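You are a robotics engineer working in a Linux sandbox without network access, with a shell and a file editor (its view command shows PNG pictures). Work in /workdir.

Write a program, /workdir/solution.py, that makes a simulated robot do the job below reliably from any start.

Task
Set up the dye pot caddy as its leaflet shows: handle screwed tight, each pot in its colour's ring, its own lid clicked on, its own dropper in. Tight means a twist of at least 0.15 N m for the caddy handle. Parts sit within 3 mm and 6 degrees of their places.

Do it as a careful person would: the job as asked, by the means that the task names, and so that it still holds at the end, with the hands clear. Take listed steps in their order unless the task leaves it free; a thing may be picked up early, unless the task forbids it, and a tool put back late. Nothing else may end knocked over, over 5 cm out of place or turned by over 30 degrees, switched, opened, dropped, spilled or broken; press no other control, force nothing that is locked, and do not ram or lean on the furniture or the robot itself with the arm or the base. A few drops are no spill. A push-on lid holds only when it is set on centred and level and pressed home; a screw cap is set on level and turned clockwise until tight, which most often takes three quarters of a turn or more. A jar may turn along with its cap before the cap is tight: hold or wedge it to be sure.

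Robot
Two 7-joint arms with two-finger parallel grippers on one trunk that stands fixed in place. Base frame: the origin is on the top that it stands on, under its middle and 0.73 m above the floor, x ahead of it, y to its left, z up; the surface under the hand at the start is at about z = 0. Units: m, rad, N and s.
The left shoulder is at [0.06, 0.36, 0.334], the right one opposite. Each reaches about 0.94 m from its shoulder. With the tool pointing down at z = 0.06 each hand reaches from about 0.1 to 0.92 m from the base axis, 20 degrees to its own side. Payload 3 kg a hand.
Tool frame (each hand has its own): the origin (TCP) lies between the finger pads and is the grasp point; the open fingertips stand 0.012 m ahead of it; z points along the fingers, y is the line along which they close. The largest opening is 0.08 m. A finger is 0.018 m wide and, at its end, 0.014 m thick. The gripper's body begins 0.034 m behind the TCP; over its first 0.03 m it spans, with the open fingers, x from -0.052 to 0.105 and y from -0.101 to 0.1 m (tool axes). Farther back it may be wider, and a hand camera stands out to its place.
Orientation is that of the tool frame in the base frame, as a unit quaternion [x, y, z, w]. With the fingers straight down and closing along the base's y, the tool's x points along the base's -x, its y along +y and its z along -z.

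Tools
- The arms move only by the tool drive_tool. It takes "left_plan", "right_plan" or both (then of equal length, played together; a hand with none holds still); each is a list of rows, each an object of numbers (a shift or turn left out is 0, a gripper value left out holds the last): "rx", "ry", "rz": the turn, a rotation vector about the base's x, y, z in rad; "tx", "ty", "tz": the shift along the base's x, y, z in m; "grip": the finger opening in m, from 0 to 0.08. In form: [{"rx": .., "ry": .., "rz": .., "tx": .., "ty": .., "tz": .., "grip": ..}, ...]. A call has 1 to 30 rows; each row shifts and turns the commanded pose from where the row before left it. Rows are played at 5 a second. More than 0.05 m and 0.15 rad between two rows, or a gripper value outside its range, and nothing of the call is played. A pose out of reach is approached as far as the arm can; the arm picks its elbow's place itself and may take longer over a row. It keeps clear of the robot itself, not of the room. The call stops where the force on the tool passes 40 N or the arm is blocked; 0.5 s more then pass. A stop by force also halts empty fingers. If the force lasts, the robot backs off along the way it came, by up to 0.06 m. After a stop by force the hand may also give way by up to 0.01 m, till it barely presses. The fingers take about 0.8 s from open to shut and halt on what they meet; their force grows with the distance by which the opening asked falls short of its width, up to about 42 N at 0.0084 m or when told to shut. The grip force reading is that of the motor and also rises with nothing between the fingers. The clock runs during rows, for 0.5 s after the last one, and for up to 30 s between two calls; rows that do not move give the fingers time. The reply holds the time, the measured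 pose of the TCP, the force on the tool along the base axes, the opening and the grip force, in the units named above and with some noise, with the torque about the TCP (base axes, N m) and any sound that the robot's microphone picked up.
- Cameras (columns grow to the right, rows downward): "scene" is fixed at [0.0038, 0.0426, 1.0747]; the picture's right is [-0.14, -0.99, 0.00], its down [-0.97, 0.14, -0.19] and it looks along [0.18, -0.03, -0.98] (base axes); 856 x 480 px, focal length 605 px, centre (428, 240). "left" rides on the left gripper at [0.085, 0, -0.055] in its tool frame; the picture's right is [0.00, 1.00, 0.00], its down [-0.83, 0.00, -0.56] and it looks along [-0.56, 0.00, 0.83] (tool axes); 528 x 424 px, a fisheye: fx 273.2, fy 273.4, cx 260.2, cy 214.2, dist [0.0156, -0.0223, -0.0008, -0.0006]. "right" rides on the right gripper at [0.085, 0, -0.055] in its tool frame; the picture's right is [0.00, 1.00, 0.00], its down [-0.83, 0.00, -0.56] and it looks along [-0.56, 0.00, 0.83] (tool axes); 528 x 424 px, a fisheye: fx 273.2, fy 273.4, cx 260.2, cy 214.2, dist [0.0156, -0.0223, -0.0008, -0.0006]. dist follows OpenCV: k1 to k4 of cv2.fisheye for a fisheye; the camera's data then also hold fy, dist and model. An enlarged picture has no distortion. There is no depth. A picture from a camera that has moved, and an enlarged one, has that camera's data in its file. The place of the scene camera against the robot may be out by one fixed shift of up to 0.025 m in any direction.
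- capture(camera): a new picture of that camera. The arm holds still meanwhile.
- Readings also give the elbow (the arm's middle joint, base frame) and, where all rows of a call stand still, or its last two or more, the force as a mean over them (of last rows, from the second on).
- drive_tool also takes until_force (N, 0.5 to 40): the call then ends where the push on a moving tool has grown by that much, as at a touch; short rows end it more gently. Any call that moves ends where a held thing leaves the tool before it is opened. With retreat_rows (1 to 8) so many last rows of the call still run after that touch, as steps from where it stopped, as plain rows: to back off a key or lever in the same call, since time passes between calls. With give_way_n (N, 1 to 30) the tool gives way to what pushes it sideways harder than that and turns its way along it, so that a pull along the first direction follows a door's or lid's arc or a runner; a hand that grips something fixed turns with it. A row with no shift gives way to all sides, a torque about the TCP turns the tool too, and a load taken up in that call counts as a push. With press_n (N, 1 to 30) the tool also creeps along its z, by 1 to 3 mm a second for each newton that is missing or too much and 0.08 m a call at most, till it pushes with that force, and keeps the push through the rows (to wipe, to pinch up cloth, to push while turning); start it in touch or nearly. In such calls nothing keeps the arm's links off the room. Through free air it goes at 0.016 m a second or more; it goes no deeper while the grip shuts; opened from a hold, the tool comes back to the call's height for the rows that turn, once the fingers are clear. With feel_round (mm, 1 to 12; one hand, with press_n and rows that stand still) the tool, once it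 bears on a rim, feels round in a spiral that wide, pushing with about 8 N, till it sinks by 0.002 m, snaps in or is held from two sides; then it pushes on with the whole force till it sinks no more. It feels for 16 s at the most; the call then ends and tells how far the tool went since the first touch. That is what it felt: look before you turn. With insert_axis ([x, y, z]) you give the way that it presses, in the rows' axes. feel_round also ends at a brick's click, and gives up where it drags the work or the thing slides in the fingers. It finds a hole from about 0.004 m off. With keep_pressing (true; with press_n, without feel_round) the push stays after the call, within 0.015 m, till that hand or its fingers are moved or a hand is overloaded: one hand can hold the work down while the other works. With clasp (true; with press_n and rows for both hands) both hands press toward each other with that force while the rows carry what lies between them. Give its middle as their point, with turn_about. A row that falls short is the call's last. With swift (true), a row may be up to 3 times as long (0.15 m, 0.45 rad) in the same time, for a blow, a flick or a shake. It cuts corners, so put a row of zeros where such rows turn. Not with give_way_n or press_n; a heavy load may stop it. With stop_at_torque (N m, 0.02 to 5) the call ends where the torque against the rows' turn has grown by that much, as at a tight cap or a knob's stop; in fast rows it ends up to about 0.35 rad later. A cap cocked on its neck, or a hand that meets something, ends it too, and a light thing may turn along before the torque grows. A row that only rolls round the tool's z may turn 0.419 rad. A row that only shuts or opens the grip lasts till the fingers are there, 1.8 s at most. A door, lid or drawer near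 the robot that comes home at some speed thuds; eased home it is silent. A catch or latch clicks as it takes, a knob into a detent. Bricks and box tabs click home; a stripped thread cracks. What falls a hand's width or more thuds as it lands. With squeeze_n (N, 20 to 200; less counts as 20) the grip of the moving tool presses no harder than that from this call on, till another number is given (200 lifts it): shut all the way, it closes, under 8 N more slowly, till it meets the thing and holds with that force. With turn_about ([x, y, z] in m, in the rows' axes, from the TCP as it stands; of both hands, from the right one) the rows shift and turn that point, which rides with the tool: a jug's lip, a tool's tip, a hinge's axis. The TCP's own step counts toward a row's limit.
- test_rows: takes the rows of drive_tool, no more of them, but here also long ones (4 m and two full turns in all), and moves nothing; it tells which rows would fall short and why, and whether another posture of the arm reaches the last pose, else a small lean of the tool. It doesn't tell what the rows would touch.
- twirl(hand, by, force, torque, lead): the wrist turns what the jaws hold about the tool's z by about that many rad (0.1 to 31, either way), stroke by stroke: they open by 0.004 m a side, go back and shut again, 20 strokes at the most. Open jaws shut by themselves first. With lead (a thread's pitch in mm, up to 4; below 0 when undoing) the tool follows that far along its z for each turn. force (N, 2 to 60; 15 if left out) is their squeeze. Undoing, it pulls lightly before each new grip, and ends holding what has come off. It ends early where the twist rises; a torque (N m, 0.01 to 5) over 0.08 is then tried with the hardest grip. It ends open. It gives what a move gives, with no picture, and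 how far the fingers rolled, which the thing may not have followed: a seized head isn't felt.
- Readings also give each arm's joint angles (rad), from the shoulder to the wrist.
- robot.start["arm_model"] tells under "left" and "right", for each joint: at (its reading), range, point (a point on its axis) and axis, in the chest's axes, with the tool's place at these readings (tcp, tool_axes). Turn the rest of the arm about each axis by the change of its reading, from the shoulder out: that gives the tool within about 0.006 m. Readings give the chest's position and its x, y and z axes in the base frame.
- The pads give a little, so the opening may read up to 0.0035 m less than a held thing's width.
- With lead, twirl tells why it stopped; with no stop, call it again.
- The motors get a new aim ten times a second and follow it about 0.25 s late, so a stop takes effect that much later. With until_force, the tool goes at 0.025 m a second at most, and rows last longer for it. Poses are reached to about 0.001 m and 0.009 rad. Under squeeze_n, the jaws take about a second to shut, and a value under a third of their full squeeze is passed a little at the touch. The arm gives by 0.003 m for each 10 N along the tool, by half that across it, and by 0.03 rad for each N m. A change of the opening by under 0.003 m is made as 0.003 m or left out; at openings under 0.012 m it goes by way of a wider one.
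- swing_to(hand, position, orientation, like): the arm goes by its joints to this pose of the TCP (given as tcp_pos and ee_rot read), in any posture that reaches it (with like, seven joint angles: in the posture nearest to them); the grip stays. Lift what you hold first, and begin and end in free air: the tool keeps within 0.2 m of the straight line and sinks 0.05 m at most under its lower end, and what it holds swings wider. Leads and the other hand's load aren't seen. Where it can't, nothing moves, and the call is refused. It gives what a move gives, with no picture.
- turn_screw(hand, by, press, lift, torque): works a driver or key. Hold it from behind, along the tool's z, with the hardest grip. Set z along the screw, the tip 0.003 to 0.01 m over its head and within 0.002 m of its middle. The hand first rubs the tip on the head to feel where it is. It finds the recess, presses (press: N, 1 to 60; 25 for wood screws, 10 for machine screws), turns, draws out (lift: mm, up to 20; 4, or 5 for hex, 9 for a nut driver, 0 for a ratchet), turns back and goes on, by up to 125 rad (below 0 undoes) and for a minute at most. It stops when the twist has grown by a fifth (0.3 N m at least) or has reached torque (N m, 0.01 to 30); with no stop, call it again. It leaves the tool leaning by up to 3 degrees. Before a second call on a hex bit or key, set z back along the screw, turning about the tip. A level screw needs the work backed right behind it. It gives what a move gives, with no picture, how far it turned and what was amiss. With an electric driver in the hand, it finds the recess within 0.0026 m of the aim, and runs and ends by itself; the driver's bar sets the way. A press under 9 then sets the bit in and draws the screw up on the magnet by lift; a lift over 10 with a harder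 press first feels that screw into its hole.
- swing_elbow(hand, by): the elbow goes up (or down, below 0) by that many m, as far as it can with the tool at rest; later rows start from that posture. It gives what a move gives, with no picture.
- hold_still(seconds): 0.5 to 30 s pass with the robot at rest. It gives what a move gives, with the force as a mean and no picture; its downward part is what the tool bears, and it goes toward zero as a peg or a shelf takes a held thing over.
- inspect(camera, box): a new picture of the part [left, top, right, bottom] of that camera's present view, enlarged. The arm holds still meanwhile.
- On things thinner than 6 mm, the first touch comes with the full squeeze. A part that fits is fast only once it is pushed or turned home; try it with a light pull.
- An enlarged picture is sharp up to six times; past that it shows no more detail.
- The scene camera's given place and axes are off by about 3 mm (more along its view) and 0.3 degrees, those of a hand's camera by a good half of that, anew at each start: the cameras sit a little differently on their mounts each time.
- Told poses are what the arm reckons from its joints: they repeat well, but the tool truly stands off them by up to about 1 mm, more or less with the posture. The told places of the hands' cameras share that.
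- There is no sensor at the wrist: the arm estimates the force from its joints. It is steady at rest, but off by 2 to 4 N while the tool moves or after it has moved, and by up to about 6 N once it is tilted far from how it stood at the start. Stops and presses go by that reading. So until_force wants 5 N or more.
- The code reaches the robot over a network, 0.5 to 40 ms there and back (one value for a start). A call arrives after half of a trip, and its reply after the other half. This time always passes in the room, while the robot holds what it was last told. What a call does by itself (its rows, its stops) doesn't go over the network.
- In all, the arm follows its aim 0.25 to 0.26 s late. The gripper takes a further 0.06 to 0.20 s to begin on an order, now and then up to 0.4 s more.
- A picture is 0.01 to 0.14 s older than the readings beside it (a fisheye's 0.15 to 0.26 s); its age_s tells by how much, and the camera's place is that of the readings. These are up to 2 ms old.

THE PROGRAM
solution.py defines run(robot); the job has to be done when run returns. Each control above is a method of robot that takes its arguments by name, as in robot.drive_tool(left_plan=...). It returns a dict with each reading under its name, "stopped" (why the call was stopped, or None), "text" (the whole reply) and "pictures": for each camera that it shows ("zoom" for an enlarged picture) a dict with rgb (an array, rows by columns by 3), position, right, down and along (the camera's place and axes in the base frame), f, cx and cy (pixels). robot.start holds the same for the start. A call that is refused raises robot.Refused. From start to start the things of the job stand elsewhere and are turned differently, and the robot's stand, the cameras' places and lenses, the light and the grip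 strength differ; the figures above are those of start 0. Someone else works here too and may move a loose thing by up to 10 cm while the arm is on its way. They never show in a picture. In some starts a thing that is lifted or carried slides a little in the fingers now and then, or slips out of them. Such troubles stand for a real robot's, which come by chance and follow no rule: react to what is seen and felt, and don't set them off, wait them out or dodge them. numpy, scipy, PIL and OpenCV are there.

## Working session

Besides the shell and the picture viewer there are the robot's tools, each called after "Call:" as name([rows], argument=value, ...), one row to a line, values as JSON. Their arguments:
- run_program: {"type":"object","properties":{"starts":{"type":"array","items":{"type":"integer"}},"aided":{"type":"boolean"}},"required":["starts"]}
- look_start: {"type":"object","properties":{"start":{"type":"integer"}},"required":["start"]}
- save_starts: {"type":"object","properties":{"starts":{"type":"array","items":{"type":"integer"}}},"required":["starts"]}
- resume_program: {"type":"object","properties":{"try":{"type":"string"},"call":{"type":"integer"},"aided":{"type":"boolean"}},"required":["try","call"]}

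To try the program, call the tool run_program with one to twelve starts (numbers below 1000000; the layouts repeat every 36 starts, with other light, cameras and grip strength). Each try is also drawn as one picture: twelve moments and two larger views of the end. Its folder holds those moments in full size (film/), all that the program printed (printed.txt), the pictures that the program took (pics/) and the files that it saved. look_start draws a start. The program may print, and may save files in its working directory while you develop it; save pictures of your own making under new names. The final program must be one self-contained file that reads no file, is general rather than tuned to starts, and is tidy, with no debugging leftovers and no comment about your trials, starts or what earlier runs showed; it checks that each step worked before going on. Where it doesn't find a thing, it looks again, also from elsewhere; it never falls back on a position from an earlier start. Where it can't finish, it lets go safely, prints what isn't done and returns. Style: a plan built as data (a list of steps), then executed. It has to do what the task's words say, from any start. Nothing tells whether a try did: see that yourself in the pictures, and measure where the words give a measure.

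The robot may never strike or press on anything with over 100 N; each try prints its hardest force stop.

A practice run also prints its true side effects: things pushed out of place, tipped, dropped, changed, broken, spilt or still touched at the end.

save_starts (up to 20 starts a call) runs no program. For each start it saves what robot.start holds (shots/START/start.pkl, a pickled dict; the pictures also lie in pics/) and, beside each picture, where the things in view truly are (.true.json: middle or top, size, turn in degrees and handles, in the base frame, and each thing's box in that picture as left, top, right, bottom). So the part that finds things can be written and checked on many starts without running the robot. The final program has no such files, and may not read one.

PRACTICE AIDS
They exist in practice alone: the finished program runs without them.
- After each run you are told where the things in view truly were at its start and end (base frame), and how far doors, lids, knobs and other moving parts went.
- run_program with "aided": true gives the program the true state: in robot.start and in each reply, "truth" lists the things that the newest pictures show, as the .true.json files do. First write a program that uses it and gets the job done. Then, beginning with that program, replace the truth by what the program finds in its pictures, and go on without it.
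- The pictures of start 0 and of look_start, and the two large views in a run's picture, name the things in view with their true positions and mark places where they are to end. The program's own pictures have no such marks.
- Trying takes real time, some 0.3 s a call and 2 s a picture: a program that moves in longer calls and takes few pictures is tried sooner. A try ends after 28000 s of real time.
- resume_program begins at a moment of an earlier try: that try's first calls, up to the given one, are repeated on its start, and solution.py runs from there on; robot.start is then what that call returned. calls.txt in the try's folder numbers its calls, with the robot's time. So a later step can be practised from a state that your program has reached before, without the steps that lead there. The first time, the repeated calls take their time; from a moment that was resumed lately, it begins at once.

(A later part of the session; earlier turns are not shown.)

```bash
cd /workdir; cat dev/parts/50_body.py dev/parts/60_motion.py
```

```text
# -------------------------------------------------------------------------------- the robot's body

# The right arm; the left one is its mirror image at the same joint readings.
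SHOULDER, UPPER_ARM, FOREARM, TO_TCP = np.array([[.06, -.36, .334], [.0825, 0, .316], [-.0825, 0, .384],
                                                 [-.088, 0, .207]])
CHAIN = ((SHOULDER, 2), (0, 1), (0, 2), (UPPER_ARM, 1), (FOREARM, 2), (0, 1), (TO_TCP, 2))    # offset, axis
LOWEST = np.array([-2.80, -1.66, -2.80, .75, -2.20, -.40, -3.58])
HIGHEST = np.array([2.80, 1.66, 2.80, 2.99, 2.20, 2.20, 2.01])
EASY = np.array([.3, .1, 0., 2.2, 0., .8, -.8])
HIGH = np.array([0., -.3, 0., 2., 0., 1.44, 0.])
PARKED = np.array([0., -.35, -1.1, 1.8, -.3, 1.45, 0.])
FINGERS_DOWN = np.diag([-1., 1., -1.])
CAMERA = np.array([.085, 0, -.055])


def beads(a, b, count, radius):
    return np.c_[np.linspace(a, b, count), np.full(count, radius)]


# Balls (x, y, z, radius) that cover the links, each in the frame of its joint.
ARM_BALLS = {
    1: beads((0, -.07, 0), (0, .07, 0), 3, .07),
    2: beads((0, 0, .08), (.03, 0, .26), 4, .075),
    3: np.r_[beads((0, -.06, 0), (0, .06, 0), 2, .075), beads((-.0825, 0, .08), (-.0825, 0, .3), 4, .072)],
    4: beads((0, -.055, 0), (0, .055, 0), 3, .068),
    5: beads((-.088, 0, -.035), (-.088, 0, .085), 5, .053),
}
HAND_BALLS = np.r_[
    beads((0, -.082, -.054), (0, .082, -.054), 11, .021), beads((0, -.072, -.080), (0, .072, -.080), 7, .033),
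    [(x, y, -.043, .01) for x in (.011, -.011) for y in (-.094, .094)],
    beads((0, -.07, -.125), (0, .07, -.125), 3, .035), beads((-.038, 0, -.066), (-.038, 0, -.078), 2, .018),
    beads((.05, 0, -.085), (.07, 0, -.08), 2, .012), [(.09, 0, -.074, .024)]]
FINGER_BALLS = np.array([(0, .007, .003, .0105), (0, .011, -.012, .012), (0, .018, -.026, .013)])
# The foot and the bracket of the mast, and the arms' bases with the room that the robot keeps round them.
ROBOT_STAND = [solid((0, 0), .07, radius=.055), solid((-.031, 0), .115, (.099, .028), .01)] + [
    one for y in (.36, -.36) for one in (solid((.021, y), .144, (.049, .007), .084), solid((.06, y), .35, radius=.072))]
MAST_BALLS = beads((-.01, 0, .1), (-.17, 0, .85), 20, .045)


def mirrored(hand, poses):
    signs = np.array([1, 1 if hand == 'right' else -1, 1, 1])
    return poses * signs * signs[:, None]


def link_poses(hand, joints):
    """The frames of the seven joints, the last of them the tool's, for a batch of postures."""
    pose, poses = np.eye(4), []
    for angles, (offset, axis) in zip(np.atleast_2d(joints).T, CHAIN):
        step = np.tile(pose_of(offset), (len(angles), 1, 1))
        step[:, :3, :3] = (about_y if axis == 1 else about_z)(angles)
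        pose = pose @ step
        poses.append(pose)
    return mirrored(hand, np.array(poses))


def within_limits(joints):
    return ((joints > LOWEST) & (joints < HIGHEST)).all(-1)


def strain(joints):
    """How awkward postures are: far from the easy one, or near the end of a joint's range."""
    room = np.minimum(joints - LOWEST, HIGHEST - joints)
    return ((joints - EASY) ** 2 @ [.1, .15, .2, .1, .2, .1, .02]) + (ramp(room, .3, 0) ** 2).sum(-1) * .6


def postures(hand, tool):
    """All postures that put the tool at a pose, one for each step of the last joint."""
    tool = mirrored(hand, tool)
    q7 = np.arange(LOWEST[6], HIGHEST[6], .03)
    flange = tool[:3, :3] @ about_z(-q7)
    to_wrist = tool[:3, 3] - flange @ TO_TCP - SHOULDER
    upper, fore, found = length(UPPER_ARM), length(FOREARM), []
    with np.errstate(invalid='ignore'):
        q4 = (np.arctan2(UPPER_ARM[0], UPPER_ARM[2]) - np.arctan2(FOREARM[0], FOREARM[2])
              + np.arccos((length(to_wrist) ** 2 - upper ** 2 - fore ** 2) / (2 * upper * fore)))
        in_forearm, in_flange = about_y(-q4) @ UPPER_ARM + FOREARM, np.einsum('nji,nj->ni', flange, to_wrist)
        swing = np.arccos(in_forearm[:, 2] / np.hypot(in_flange[:, 0], in_flange[:, 2]))
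        for wrist, side in itertools.product((1, -1), repeat=2):
            q6 = (np.arctan2(-in_flange[:, 0], in_flange[:, 2]) + wrist * swing + 2) % (2 * np.pi) - 2
            turned = np.einsum('nij,nj->ni', about_y(q6), in_flange)
            q5 = np.arctan2(turned[:, 1], -turned[:, 0])
            arm = flange @ about_y(-q6) @ about_z(-q5) @ about_y(-q4)
            found.append(np.c_[np.arctan2(side * arm[:, 1, 2], side * arm[:, 0, 2]), side * np.arccos(arm[:, 2, 2]),
                               np.arctan2(side * arm[:, 2, 1], -side * arm[:, 2, 0]), q4, q5, q6, q7])
        found = np.concatenate(found)
        return found[within_limits(found)]


def follow(hand, joints, tools):
    """The postures reached by moving the tool to nearby poses with the least joint motion, and which are good."""
    tools = mirrored(hand, tools)
    for _ in range(5):
        frames = link_poses('right', joints)
        turn = Rotation.from_matrix(tools[..., :3, :3] @ frames[6, :, :3, :3].swapaxes(1, 2)).as_rotvec()
        miss = np.c_[tools[..., :3, 3] - frames[6, :, :3, 3], .3 * turn]
        axes = np.array([frame[:, :3, axis] for frame, (_, axis) in zip(frames, CHAIN)])
        levers = frames[6, :, :3, 3] - frames[..., :3, 3]
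        slopes = np.concatenate([np.cross(axes, levers), .3 * axes], -1).swapaxes(0, 1)
        damped = slopes.swapaxes(1, 2) @ slopes + 1e-4 * np.eye(6)
        joints = joints + (slopes @ np.linalg.solve(damped, miss[..., None]))[..., 0]
    return joints, (length(miss) < .001) & within_limits(joints)


def moved_balls(frames, balls):
    centres = balls[:, :3] @ frames[:, :3, :3].swapaxes(1, 2) + frames[:, None, :3, 3]
    return np.concatenate([centres, np.broadcast_to(balls[:, 3:], centres[..., :1].shape)], -1)


def finger_balls(gap):
    one = FINGER_BALLS + [0, gap / 2, 0, 0]
    return np.r_[one, one * [1, -1, 1, 1]]


def lowest_tip(tools, gap):
    """The height of the lowest corner of the fingertips."""
    return tools[..., 2, 3] - np.abs(tools[..., 2, :3]) @ [.009, gap / 2 + .01, .012]


def load_balls(part, in_hand):
    spec = part.spec
    heights = np.linspace(.01, spec.height - .01, 1 + int(spec.height / .014))
    radii = [max(spec.radius_at(height + np.array([-.01, 0, .01]))) for height in heights]
    return np.c_[placed(in_hand, np.outer(heights, UP)), radii]


def apart(ones, others):
    """The least distance between two sets of balls."""
    between = ones[..., :, None, :].astype(np.float32) - (others * [1, 1, 1, -1])[..., None, :, :].astype(np.float32)
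    return (length(between[..., :3]) - between[..., 3]).min((-1, -2))


class Room:
    """The free room round one arm, while the other one stands still."""

    def __init__(self, hand, solids, other_joints, gap, load, daring):
        self.hand, self.solids, self.gap, self.daring = hand, solids, gap, daring
        self.tips = np.r_[finger_balls(gap), load]
        other = link_poses(HANDS[1 - HANDS.index(hand)], other_joints)
        self.fixed = np.concatenate([MAST_BALLS] + [moved_balls(other[k], balls)[0] for k, balls in ARM_BALLS.items()]
                                    + [moved_balls(other[6], np.array([(0, 0, -.06, .13)]))[0]])

    def of_hand(self, tools):
        balls = moved_balls(tools, np.r_[self.tips, HAND_BALLS])
        over_table = (balls[..., 2] - balls[..., 3])[:, 2 * len(FINGER_BALLS):].min(1)
        over_table[lowest_tip(tools, self.gap) < -.002] = -1
        return np.minimum((distance_to(self.solids, balls[..., :3]) - balls[..., 3]).min(1), over_table) + self.daring

    def of_arm(self, joints):
        frames = link_poses(self.hand, joints)
        links = [moved_balls(frames[k], balls) for k, balls in ARM_BALLS.items()]
        near, far = np.concatenate(links[:2], 1), np.concatenate(links[2:], 1)
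        hand = moved_balls(frames[6], np.r_[HAND_BALLS[::2], HAND_BALLS[-1:], self.tips])
        end, whole = np.concatenate(links[3:] + [hand], 1), np.concatenate(links + [hand], 1)
        return np.min([self.of_hand(frames[6]), apart(end, near), apart(whole, self.fixed),
                       (np.minimum(distance_to(self.solids, far[..., :3]), far[..., 2]) - far[..., 3]).min(1)], 0)


# ---------------------------------------------------------------------------------- planning moves

@dataclass
class Grasp:
    """A way to hold a part as it rests."""
    tools: np.ndarray       # tool poses that hold it alike, at different angles round its axis
    opening: float
    width: float
    slant: float            # angle between the fingers and the part's axis
    penalty: float


@dataclass
class Stance:
    """A way to bring the tool to a part or a place: it swings to a look-out and goes straight on from there."""
    hand: str
    path: np.ndarray        # tool poses from the look-out to the contact
    joints: np.ndarray      # posture at the look-out
    cost: float
    grasp: Grasp = None

    def is_like(self, other):
        return (self.hand == other.hand and length(self.joints - other.joints) < .4
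                and np.allclose(self.path[:, 2, 2:], other.path[:, 2, 2:], atol=.008))


def tool_pose(point, yaw, tilt):
    """Fingers down, then tilted (above 0 the camera rises) and turned."""
    return pose_of(point, about_z(yaw) @ FINGERS_DOWN @ about_y(tilt))


def kept_above(tool, level, opening):
    """The tool drawn back till its open fingertips clear a level."""
    back = UP if abs(tool[2, 1]) < .01 else tool[:3, 2] / tool[2, 2]
    return shifted(tool, back * max(level + .0015 - lowest_tip(tool, opening), 0))


def end_grasps(part, upturned=False):
    """The ways to hold a part by its upper end, or by the lower one where that is up."""
    spec, frame, ledge = part.spec, part.pose, part.spec.ledge
    width = spec.width_at(spec.height - spec.grip if upturned else spec.grip)
    opening = width + .014 if part.astray or upturned else spec.opening
    if upturned:
        frame, ledge = frame @ pose_of(UP * spec.height, FINGERS_DOWN), 0.
    for tilt in TILTS:
        tools = [frame @ kept_above(tool_pose(UP * spec.grip, yaw, tilt), ledge, opening) for yaw in YAWS]
        tools = [tool for tool in tools if tool[2, 2] < -.3]
        if tools:
            yield Grasp(np.array(tools), opening, width, np.pi - abs(tilt) if upturned else abs(tilt), 2.5 * abs(tilt))


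def side_grasps(part):
    """The ways to hold a lying part across its axis. Fingers that come askew turn it as they close."""
    spec, pose, axis = part.spec, part.pose, part.pose[:3, 2]
    for height, side, tilt in itertools.product((spec.grip, *spec.lying_grips), (1, -1), LYING_TILTS):
        width, point = spec.width_at(height), placed(pose, UP * height)
        square = tool_pose(point, heading(side * axis), tilt)
        floor = part.astray * max(point[2] - max(width / 2 + .001, .009), 0)    # it may lie on something
        if apart(HAND_BALLS, load_balls(part, np.linalg.inv(square) @ pose)) < .002:
            continue
        slant = np.arccos(-square[:3, 2] @ axis) if height > spec.profile[0][1] else np.pi
        for turns, opening, penalty in ((np.outer(ROLLS, axis), width + .014, 0.),
                                        (np.outer(SKEWS, UP), 1.3 * width + .028, 2.))[:1 + part.astray]:
            tools = [kept_above(pose_of(point, turn @ square[:3, :3]), floor, opening) for turn in turn_by(turns)]
            tools = [tool for tool in tools if length(tool[:3, 3] - point) < .008]
            if tools and opening < .08:
                yield Grasp(np.array(tools), opening, width, slant, penalty + 1.5 * (LYING_TILTS[0] - side * tilt))


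def lengthwise_grasps(part):
    """The ways to hold a lying pot between its bottom and its rim, where it has rolled against something."""
    for yaw in heading(part.pose[:, 2]) + np.array([-90, 90]) * DEG:
        tools = [tool_pose(part.middle(part.pose), yaw, tilt) for tilt in TILTS]
        tools = [shifted(tool, (.008 - part.spec.radius) * tool[:3, 2]) for tool in tools]
        yield Grasp(np.array(tools), .078, part.spec.height - .0015, np.pi, 2.)


def grasps(part):
    """The ways to hold a part as it rests, the best first."""
    lean, (upright, upturned) = lean_of(part.pose) / DEG, (100, 100) if part.kind == 'lid' else (45, 135)
    found = list(side_grasps(part) if upright < lean < upturned else end_grasps(part, lean >= upturned))
    if part.kind == 'pot' and abs(lean - 90) < 15:
        found += lengthwise_grasps(part)
    return sorted(found, key=lambda grasp: grasp.penalty)


def pinched(tool, part):
    """The pose of a part in the tool's frame, once the closing fingers have centred it and turned it square."""
    pose = np.linalg.inv(tool) @ part.pose
    point, axis, square = placed(pose, UP * np.linalg.inv(pose)[2, 3]), pose[:3, 2], [1, 0, 1]
    if abs(axis[1]) > .9:
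        point, square = part.middle(pose), [0, 1, 0]
    return pose_of(point * [1, 0, 1], turn_onto(axis, axis * square)) @ shifted(pose, -point)


def path_to(contact, way, aside=0.):
    """Poses from a look-out to the contact; aside takes the look-out away from its camera's side."""
    away = np.cross(contact[:3, 1], UP) * aside
    return np.array([shifted(contact, way * share + away * out)
                     for share, out in ((1, 1), (1, 0), (.55, 0), (.25, 0), (0, 0))])


def placing_paths(part, in_hand, place):
    """Paths that set a held part on a place, with a look-out from which the part hides nothing of it."""
    contact = place @ np.linalg.inv(in_hand)
    eye, depth = placed(contact, CAMERA) - place[:3, 3], part.spec.entry - part.spec.seat
    rise = max(LOOK_OUT - contact[2, 3], depth + .03, .06)
    out, (radius, low) = length(eye[:2]), part.spec.profile[0]
    drop = eye[2] + rise - depth
    aside = np.clip(out + RING_RADIUS - drop * (out - radius - .006) / max(eye[2] - low, .01), 0, .07)
    spins = [place @ pose_of(0, about_z(yaw)) @ np.linalg.inv(place) for yaw in YAWS]
    return [np.array([path_to(spin @ contact, UP * rise, out) for spin in spins]) for out in (aside, 0.)]


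def way_off(tool):
    """Where the open tool goes to leave a part that it has set down."""
    upright = tool[2, 2] < -np.cos(42 * DEG) and abs(tool[2, 1]) < .1
    return shifted(tool, APPROACH * UP if upright else -.055 * tool[:3, 2])


def easy_postures(room, tool):
    """A few clear postures for a pose of the tool, unlike each other and as easy as can be."""
    found, unlike = postures(room.hand, tool), []
    found = found[np.argsort(strain(found))]
    while len(found):
        unlike.append(found[0])
        found = found[length(found - found[0]) > .6]
    return np.array(unlike)[room.of_arm(np.array(unlike)) > TIGHT][:3] if unlike else []


def stances(room, room_to_arrive, paths, letting_go=False):
    """The feasible ways to follow one of these paths, the best first."""
    hand = room.hand
    paths = paths[room.of_hand(paths[:, -1]) > TIGHT] if len(paths) else []
    options = [(path, posture) for path in paths for posture in easy_postures(room, path[-1])]
    if not options:
        return []
    paths, joints = map(np.array, zip(*options))
    good, clear, worst = np.ones(len(joints), bool), 1., 0.
    if letting_go:
        after, good = follow(hand, joints, np.array([way_off(tool) for tool in paths[:, -1]]))
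        clear = room.of_arm(after)
    for tools in paths.swapaxes(0, 1)[::-1]:
        joints, reached = follow(hand, joints, tools)
        good, clear, worst = good & reached, np.minimum(clear, room.of_arm(joints)), np.maximum(worst, strain(joints))
    good &= (clear > TIGHT) & (room_to_arrive.of_arm(joints) > .012)
    costs = worst + 2 * ramp(clear, .025, TIGHT) ** 2
    return [Stance(hand, paths[k], joints[k], costs[k]) for k in np.argsort(costs) if good[k]]


def swing_is_clear(room, a, b, margin_at):
    """Whether the arm can go evenly by its joints from a to b, within the bounds that a swing has."""
    coarse = np.linspace(a, b, 9)
    tools = link_poses(room.hand, coarse)[6]
    points, line = tools[:, :3, 3], tools[-1, :3, 3] - tools[0, :3, 3]
    along = np.clip((points - points[0]) @ line / (line @ line + 1e-9), 0, 1)
    if (length(points - points[0] - along[:, None] * line).max() > .16
            or points[:, 2].min() < points[[0, -1], 2].min() - .035
            or tools[:, 2, 2].max() > tools[[0, -1], 2, 2].max() + .3):
        return False
    way = length(np.diff(points, axis=0)).sum() + .12 * np.abs(b - a)[4:].sum()
    fine = np.linspace(a, b, 2 + int(way / .015))
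    return all((room.of_arm(joints) > margin_at(joints)).all() for joints in (coarse, fine))


def waypoints(room, ends, margin, count):
    """Clear postures to go by: over both ends, round them, and at random between and above them."""
    found, raised, random = [], ends, np.random.default_rng(count)
    for _ in range(3):
        raised, reached = follow(room.hand, raised, link_poses(room.hand, raised)[6] + pose_of(UP * .06) - np.eye(4))
        found += list(raised[reached])
    between = ends[0] + np.clip(random.uniform(-.3, 1.3, (3 * count, 1)), 0, 1) * (ends[1] - ends[0])
    high = np.c_[between[:, 0] + between[:, 2], np.tile(HIGH[1:6], (3 * count, 1)), between[:, 6]]
    above = between + random.random((3 * count, 1)) ** 2 * (high - between)
    for centres, number in ((above, count), (ends[0], count // 4), (ends[1], count // 4)):
        more = centres + random.normal(0, .22, (3 * count, 7))
        found += list(more[within_limits(more) & (room.of_arm(more) > margin + .01)][:number])
    return np.reshape(found, (-1, 7))


def route(room, start, goal, refused=()):
    """Postures to swing through from start to goal, clear of everything and without the refused swings."""
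    def margin_at(joints):
        """Close to an end that is tight, less room has to do."""
        away = length(link_poses(room.hand, joints)[6][:, None, :3, 3] - end_points)
        return np.minimum(margin, (slack + 8 * margin * (away + .05 * length(joints[:, None] - ends))).min(1))

    def passable(a, b):
        return (all(length(np.r_[a, b] - swing) > .3 for swing in refused) and swing_is_clear(room, a, b, margin_at))

    ends = np.array([start, goal])
    end_points, slack = link_poses(room.hand, ends)[6][:, :3, 3], room.of_arm(ends) - .003
    for margin, count in ((.025, 40), (.015, 100), (.007, 120)):
        nodes = np.r_[ends, waypoints(room, ends, margin, count)]
        costs = length((nodes[:, None] - nodes) * [1, 1, 1, 1, .5, .5, .3]) + .4
        np.fill_diagonal(costs, 0)
        queue, ways = [(0., 0., 0, 0)], {}
        while queue:
            _, cost, node, before = heapq.heappop(queue)
            if node not in ways and (node == 0 or passable(nodes[before], nodes[node])):
                ways[node] = ways[before] + [node] if node else []
                if node == 1:
                    return nodes[ways[1]]
                for after in set(range(len(nodes))) - set(ways):
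                    total = cost + costs[node, after]
                    heapq.heappush(queue, (total + costs[after, 1], total, after, node))
    raise Blocked('there is no clear way for the arm')


# ------------------------------------------------------------------------------ the robot's controls

class Arms:
    """The robot's calls, and the readings that they last gave."""

    def __init__(self, robot):
        self.robot, self.now, self.heard, self.cameras = robot, robot.start, [], {}

    def call(self, name, **arguments):
        try:
            reply = getattr(self.robot, name)(**arguments)
        except self.robot.Refused as refusal:
            raise Blocked(f'{name} was refused: {refusal}') from None
        if 'left_tcp_pos' in reply:
            self.now = reply
        if reply.get('heard'):
            self.heard.append(str(reply['heard']))
        if 'left the tool' in (reply.get('stopped') or ''):     # the fingers take a while to show it
            self.call('hold_still', seconds=1.)
        return reply

    def tool(self, hand):
        return pose_of(self.now[hand + '_tcp_pos'], Rotation.from_quat(self.now[hand + '_ee_rot']).as_matrix())

    def joints(self, hand):
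        return np.array(self.now[hand + '_joint angles'])

    def gap(self, hand):
        return self.now[hand + '_finger_gap']

    def push(self, hand):
        """How hard the tool presses down."""
        return self.now[hand + '_force'][2]

    def rows_to(self, hand, goal, step=.03):
        tool = self.tool(hand)
        move = np.r_[goal[:3, 3] - tool[:3, 3], turn_between(tool, goal)]
        count = int(min(27, 1 + max(length(move[:3]) / step, length(move[3:]) / .08)))
        return [dict(zip(('tx', 'ty', 'tz', 'rx', 'ry', 'rz'), map(float, move / count)))] * count

    def drive(self, hand, rows, **options):
        """Play rows; tells why they were stopped, if they were."""
        return self.call('drive_tool', **{hand + '_plan': rows}, **options)['stopped']

    def miss(self, hand, goal):
        """How far the tool is from a pose, a turn counted at the end of a held part."""
        tool = self.tool(hand)
        return max(length(goal[:3, 3] - tool[:3, 3]), .06 * length(turn_between(tool, goal)))

    def glide(self, hand, goal, within=.003):
        """Move the tool straight to a pose through free air."""
        for _ in range(3):
            if self.miss(hand, goal) < within:
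                return
            stopped = self.drive(hand, self.rows_to(hand, goal) + [{}] * 3)
            if stopped:
                raise Trouble(stopped)
        if self.miss(hand, goal) > .003:
            raise Blocked('the arm falls short')

    def feel(self, hand, goal, force):
        """Move the tool slowly toward a pose till it meets something."""
        return self.drive(hand, self.rows_to(hand, goal, .004) + [{}] * 2, until_force=force)

    def press(self, hand, force, **options):
        return self.drive(hand, [{}] * 6, press_n=force, insert_axis=[0, 0, -1], **options)

    def ease(self, hand):
        """Take the load off a tool that presses down."""
        if self.push(hand) > 5:
            self.drive(hand, [{'tz': .0003 * (self.push(hand) - 2)}, {}, {}])

    def grip(self, hand, gap, **options):
        if abs(self.gap(hand) - gap) > .003:
            self.drive(hand, [{'grip': gap}, {}], **options)

    def roll(self, hand, angle, step, **options):
        """Turn the tool about the vertical."""
        count = int(min(28, 1 + abs(angle) / step))
        return self.drive(hand, [{'rz': float(angle / count)}] * count + [{}], **options)

    def check_path(self, hand, path):
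        shifts = np.diff(np.r_[[self.tool(hand)[:3, 3]], path[:, :3, 3]], axis=0)
        rows = [dict(zip(('tx', 'ty', 'tz'), map(float, shift))) for shift in shifts]
        if self.call('test_rows', **{hand + '_plan': rows}).get(hand + ' hand would fall short'):
            raise Blocked('the arm would fall short')

    def swing(self, hand, joints):
        goal = link_poses(hand, joints)[6, 0]
        stopped = self.call('swing_to', hand=hand, position=goal[:3, 3].tolist(), like=joints.tolist(),
                            orientation=Rotation.from_matrix(goal[:3, :3]).as_quat().tolist())['stopped']
        if stopped:
            raise Trouble(stopped)

    def picture(self, hand, of=None):
        """A new picture: the whole view, or enlarged round some points. The first one calibrates the camera."""
        if of is None:
            self.call('hold_still', seconds=.5)
            data = self.call('capture', camera=hand)['pictures'][hand]
        else:
            data = self.call('inspect', camera=hand, box=self.box_round(hand, of))['pictures']['zoom']
        tool, gap = self.tool(hand), self.gap(hand)
        if hand not in self.cameras:
            white = white_of(data['rgb'])
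            first = Picture(data, white, tool, gap)
            self.cameras[hand] = first, white, mount_of(first)
        _, white, mount = self.cameras[hand]
        return Picture(data, white, tool, gap, mount)

    def box_round(self, hand, points):
        first = self.cameras[hand][0]
        pixels = first.project(placed(first.tool @ np.linalg.inv(self.tool(hand)), points))
        half = np.clip(np.ptp(pixels, axis=0).max() / 2 + 15, 60, 190)
        middle = np.clip((pixels.min(0) + pixels.max(0)) / 2, half, first.size - half)
        return [int(edge) for edge in (*middle - half, *middle + half)]
```

```bash
cd /workdir; sed -n 1,330p dev/parts/70_job.py
```

```text
# ----------------------------------------------------------------------------------------- the job

def circles_of(model, pose):
    return np.concatenate([placed(pose @ offset, surface(profile)[2][:, ::6]).reshape(-1, 3)
                           for _, profile, offset in model])


def other_than(hand):
    return HANDS[1 - HANDS.index(hand)]


@dataclass
class Hold:
    """A part between the fingers."""
    part: Part
    grasp: Grasp
    pose: np.ndarray        # in the tool's frame
    origin: list            # where it may be put back


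class Job:
    """The skills that the steps of the plan are made of."""

    def __init__(self, robot):
        self.arms, self.world = Arms(robot), World()
        self.hand = HANDS[0]                # the hand at work; the other one is parked
        self.hold = None                    # what that hand holds
        self.opening = .08                  # the finger gap at which it lets go
        self.way_out = None                 # the pose to which it has to go back before it can swing
        self.failed = []                    # stances from which it did not go on well
        self.daring = 0.                    # how much closer than usual the hand may come to things
        self.fresh = False                  # nothing has been touched since the last survey
        self.turned = 0.                    # how far the handle has been screwed

    @property
    def tool(self):
        return self.arms.tool(self.hand)

    # Getting about

    def room(self, hand, gap, but=(), hold=None, parked=True):
        other = PARKED if parked else self.arms.joints(other_than(hand))
        load = load_balls(hold.part, hold.pose) if hold else np.zeros((0, 4))
        return Room(hand, self.world.solids(but), other, gap, load, self.daring)

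    def travel(self, hand, goal):
        """Swing an arm to a posture, round everything that is known."""
        arms, refused = self.arms, []
        room = self.room(hand, arms.gap(hand), hold=self.hold if hand == self.hand else None, parked=False)
        for _ in range(4):
            if np.abs(arms.joints(hand) - goal).max() < (.1 if goal is PARKED else .02):
                return
            for joints in route(room, arms.joints(hand), goal, refused):
                try:
                    arms.swing(hand, joints)
                except Blocked:
                    refused.append(np.r_[arms.joints(hand), joints])
                finally:
                    self.check_hold()
                if np.abs(arms.joints(hand) - joints).max() > .2:
                    break
            else:
                return
        raise Blocked('the arm does not take the posture asked for')

    def use(self, hand):
        self.travel(other_than(hand), PARKED)
        self.hand = hand

    def untried(self, options):
        return [one for one in options if not any(map(one.is_like, self.failed))]

    def take_stance(self, options):
        """Go to the look-out of the best stance that the robot can carry through, if there is one."""
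        def cost(stance):
            return stance.cost + .1 * length((stance.joints - self.arms.joints(stance.hand)) * [1, 1, 1, 1, 1, 1, .5])

        for _ in range(4):
            stance = min(self.untried(options), key=cost, default=None)
            if stance is None:
                break
            self.use(stance.hand)
            if stance.grasp:
                self.opening = stance.grasp.opening
                self.arms.grip(self.hand, self.opening)
            try:
                self.travel(self.hand, stance.joints)
                self.arms.check_path(self.hand, stance.path)
                return stance
            except Blocked:
                self.failed.append(stance)
        return None

    def check_hold(self):
        if self.hold and self.arms.gap(self.hand) < self.hold.grasp.width / 2:
            part, self.hold = self.hold.part, None
            part.astray = True
            raise Trouble(f'the {part} slipped out of the fingers')

    def glide(self, goal, within=.003):
        try:
            self.arms.glide(self.hand, goal, within)
        finally:
            self.check_hold()

    def back_out(self):
        if self.way_out is not None:
            goal, self.way_out = self.way_out, None
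            self.glide(goal, .005)

    # Looking

    def raise_hands(self):
        """From wherever they start, bring the open hands up over everything."""
        for hand in HANDS:
            tool = self.arms.tool(hand)
            self.arms.glide(hand, shifted(tool, UP * max(.38 - tool[2, 3], 0)), .01)
            self.arms.glide(hand, shifted(self.arms.tool(hand), [min(.5 - tool[0, 3], 0), 0, 0]), .01)

    def look_from(self, hand, tool, of=None):
        """A picture from this pose of a tool, if the arm can get there."""
        found = postures(hand, tool)
        found = found[self.room(hand, .08).of_arm(found) > .02] if len(found) else found
        if len(found):
            with suppress(Blocked):
                self.use(hand)
                self.arms.grip(hand, .08)
                self.travel(hand, found[np.argmin(strain(found))])
                return self.arms.picture(hand, of)
        return None

    def look_round(self, views):
        hands = self.hand, other_than(self.hand)
        return list(filter(None, (self.look_from(hand, mirrored(hand, tool_pose(point, yaw * DEG, tilt * DEG)))
                                  for hand in hands for point, yaw, tilt in views)))

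    def look_closely(self, point):
        """Enlarged pictures of a point from four sides, as far as the arms reach."""
        box, pictures = point + list(itertools.product((-.06, .06), (-.06, .06), (-.03, .03))), []
        for yaws in YAWS[::4].reshape(4, 3):
            tools = [tool_pose([*point[:2] - .07 * about_z(yaw)[:2, 0], .22], yaw, 0) for yaw in yaws]
            tries = (self.look_from(hand, tool, box) for hand in (self.hand, other_than(self.hand)) for tool in tools)
            pictures += itertools.islice(filter(None, tries), 1)
        return pictures

    def hunt(self, part, pictures):
        """Find a part that does not rest in one of the usual ways."""
        found = [(FAINT, None)]
        for point in self.world.whereabouts(pictures, part):
            close = self.look_closely(point)
            if len(close) > 1:
                found.append(self.world.trace(pictures, close, part, point))
            if found[-1][0] > SURE:
                break
        _, pose = max(found, key=lambda one: one[0])
        if pose is None:
            part.astray = part.pose is None
        else:
            self.world.settle(part, pose)

    def survey(self, thorough=False):
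        """Look over the whole table with both hands and find everything, from more places where that is needed."""
        world, pictures = self.world, self.look_round(VIEWS)
        if thorough or world.read(pictures):
            pictures += self.look_round(MORE_VIEWS)
            world.read(pictures)
        if world.caddy is None or world.leaflet is None:
            raise Trouble('the caddy or its leaflet is not in sight')
        world.read_others(pictures)
        for part in world.parts:
            if not part.home and (part.astray or part.pose is None):
                self.hunt(part, pictures)
                world.read_others(pictures)
        self.fresh = True

    def check_surroundings(self):
        """Make sure that nothing has been put under the hand since the last survey."""
        if self.fresh:
            return
        picture, known = self.arms.picture(self.hand), self.world.known() + self.world.others
        colours = [colour for colour in COLOURS if not self.hold or colour != self.hold.part.colour]
        rows, columns = np.nonzero(strange_pixels(picture, accounted_for(picture, known), colours)[::3, ::3])
        ends = picture.on_level(3 * np.c_[columns, rows], .01)
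        rays = np.linspace(picture.eye, ends[length((ends - picture.tool[:3, 3])[:, :2]) < .16], 50)
        if (distance_to(known, rays).min(0) > .008).sum() > 28:
            raise Trouble('something has been moved')

    def close_up(self, model, pose):
        """An enlarged picture of a model; the held part and the handle on the caddy count as in the way."""
        picture, handle = self.arms.picture(self.hand, circles_of(model, pose)), self.world.handle
        if self.hold:
            picture.hide(self.hold.part.whole_model, picture.tool @ self.hold.pose)
        if handle.home:
            picture.hide(handle.model, self.world.place_of(handle))
        return picture

    def look_at(self, part, either_way=False):
        """Measure a loose part from close by. Gives how far it is from where it was thought to be."""
        pose, picture = part.pose, self.arms.picture(self.hand, circles_of(part.model, part.pose))
        guesses = [pose]
        if part.lying and either_way:
            guesses.append(pose_of(2 * part.middle(pose) * [1, 1, 0], about_z(np.pi)) @ pose)
        spread = [.006, .006, .0003, 0, 0, .1 if part.lying else 0]
        fits = [fit([picture], part.model, guess, spread, CLOSE_REACHES, part.middle(guess)) for guess in guesses]
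        scores = [agreement(picture, part.model, one, .0009) for one in fits]
        if max(scores) < .4:
            raise Trouble(f'the {part} is not where it was')
        part.pose = fits[np.argmax(scores)]
        return length(placed(part.pose - pose, UP * part.spec.grip))

    def look_in_hand(self):
        """Measure how the held part sits between the fingers; it may have slid down or swung there."""
        def fitted(slide, swing):
            spread = [.001, .0003, .001, .004, .04 if part.spec.tube or swing else .012, 0]
            guess = shifted(tool @ pose_of(0, about_y(swing)) @ self.hold.pose, -UP * slide)
            pose = fit([picture], model, guess, np.kron(np.eye(2), tool[:3, :3]) * spread, CLOSE_REACHES[1:],
                       tool[:3, 3])
            return agreement(picture, model, pose, .0005) - .05 * bool(slide) - .12 * bool(swing), pose

        part, model, tool = self.hold.part, self.hold.part.whole_model, self.tool
        held = tool @ self.hold.pose
        picture = self.arms.picture(self.hand, np.r_[circles_of(model, held), circles_of(model, held) - .012 * UP])
        found = [fitted(slide, 0) for slide in SLIDES]
        if max(score for score, _ in found) < .65:
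            found += [fitted(slide, swing) for slide in SLIDES[:6:2] for swing in SWINGS]
        score, pose = max(found, key=lambda one: one[0])
        moved = length(placed(pose - held, [[0, 0, 0], UP * part.spec.height])).max()
        if score > .4 and (part.spec.tube or moved > .002):     # a smaller change is within the error of this look
            self.hold.pose = np.linalg.inv(tool) @ pose

    def look_at_caddy(self, colours=COLOURS):
        """Measure the caddy from close by, by these rings and what is in them."""
        world, model = self.world, self.world.caddy_model(colours)
        picture = self.close_up(model, world.caddy)
        caddy = fit([picture], model, world.caddy, [.006, .006, .0003, 0, 0, .05 * (len(colours) > 1)], CLOSE_REACHES)
        if agreement(picture, model, caddy, .0009) < .4:
            raise Trouble('the caddy is not where it was')
        world.caddy = caddy
        return picture

    def look_at_place(self, part):
        """Measure the place where a part is to go; a pot has some play in its ring."""
        picture = self.look_at_caddy(COLOURS if part.kind == 'handle' else [part.colour])
        place = self.world.place_of(part)
        for below in self.world.under(part)[-1:]:
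            top = fit([picture], below.model, self.world.place_of(below), [.001, .001, .0003, 0, 0, 0], (.002, .001))
            place[:2, 3] = top[:2, 3]
        return place

    def check_home(self, part):
        """Make sure by sight that a part has stayed in its ring or on its pot."""
        picture = self.close_up(self.world.caddy_model([part.colour]), self.world.caddy)
        if self.world.sighting([picture], part) < -.05:
            part.home, part.astray = False, True
            raise Trouble(f'the {part} has not stayed in its place')

    # Choosing how

    def picking(self, part, hand, grasp):
        paths, up = [], UP if part.lying else part.pose[:3, 2]
        for tool in grasp.tools:
            if abs(tool[:3, 1] @ up) < .01:
                paths.append(path_to(tool, APPROACH * up))
            if tool[:3, 2] @ up > -.99 and (part.lying or not part.spec.tube):
                paths.append(path_to(tool, -APPROACH * tool[:3, 2]))
        paths, solids = np.reshape(paths, (-1, 5, 4, 4)), self.world.solids([part])
        if not part.spec.tube:
            balls = load_balls(part, part.pose)
            ways = paths[:, :-1, None, :3, 3] - paths[:, -1:, None, :3, 3]
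            paths = paths[(distance_to(solids, balls[:, :3] + ways) - balls[:, 3]).min((1, 2))
                          > min((distance_to(solids, balls[:, :3]) - balls[:, 3]).min() - .001, TIGHT)]
        rooms = self.room(hand, grasp.opening, [part]), self.room(hand, grasp.opening)
        return self.untried(stances(*rooms, paths))

    def placing(self, hand, hold, place):
        part = hold.part
        rooms = (self.room(hand, hold.grasp.opening, [part] + self.world.under(part)),
                 self.room(hand, hold.grasp.width, [part], hold))
        with_view, without = placing_paths(part, hold.pose, place)
        return (self.untried(stances(*rooms, with_view, True))
                or [replace(one, cost=one.cost + 1) for one in self.untried(stances(*rooms, without, True))])

    def free_spots(self, part, avoid=None):
        """Places on the table, in front of the leaflet, to stand a part on for a while; the roomiest first."""
        middle = np.array([.38, self.world.leaflet[1, 3], .01])
        points = middle + [(x, y, 0) for x in np.arange(-.22, .18, .02) for y in np.arange(-.40, .41, .02)]
        points = points if avoid is None else points[length(points - avoid) > .2]
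        room = distance_to(self.world.solids([part]), points)
        spots = []
        for point in points[np.argsort(.15 * length((points - middle) * [1, .5, 0]) - np.minimum(room, .11))]:
            if len(spots) < 12 and all(length(point[:2] - spot[:2, 3]) > .07 for spot in spots):
                spots.append(pose_of(point * [1, 1, 0]))
        return spots

    def onward(self, part, poses, places, steepest):
        """The first few of these poses on the table from which a part could go on to one of the places."""
        before, found, solids = (part.pose, part.astray), [], self.world.solids([part])
        for part.pose, part.astray in zip(poses, itertools.repeat(False)):
            balls = load_balls(part, part.pose)
            if ((distance_to(solids, balls[:, :3]) - balls[:, 3]).min() > .02
                    and self.ways_to(part, places, steepest, enough=1)):
                found.append(part.pose)
                if len(found) == 4:
                    break
        part.pose, part.astray = before
        return found

    def stations(self, part, avoid=None):
        """Where a part can be put next, with the steepest grasp for that: home, stood on a free spot, laid on one."""
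        def laid(spots):
            return [spot @ pose_of(0, about_z(yaw)) @ part.on_its_side() for spot in spots for yaw in YAWS[::6]]

        home, spots = ([self.world.place_of(part)], part.spec.steepest), self.free_spots(part, avoid)
        yield home
        if part.spec.tube:
            yield self.onward(part, laid(spots), *home), np.pi
        else:
            stood = self.onward(part, spots, *home), 70 * DEG
            yield stood
            yield laid(spots[:6]) if part.kind == 'lid' else self.onward(part, laid(stood[0]), *stood), np.pi

    def ways_to(self, part, places, steepest, enough=np.inf):
        """Stances for taking a part so that it can then be set on one of these places."""
        found = []
        for grasp, hand in itertools.product(grasps(part), HANDS):
            if not places or len(found) >= enough or grasp.penalty > min([one.cost for one in found], default=np.inf):
                break
            picks = self.picking(part, hand, grasp) if grasp.slant <= steepest else []
            if not picks:
                continue
```

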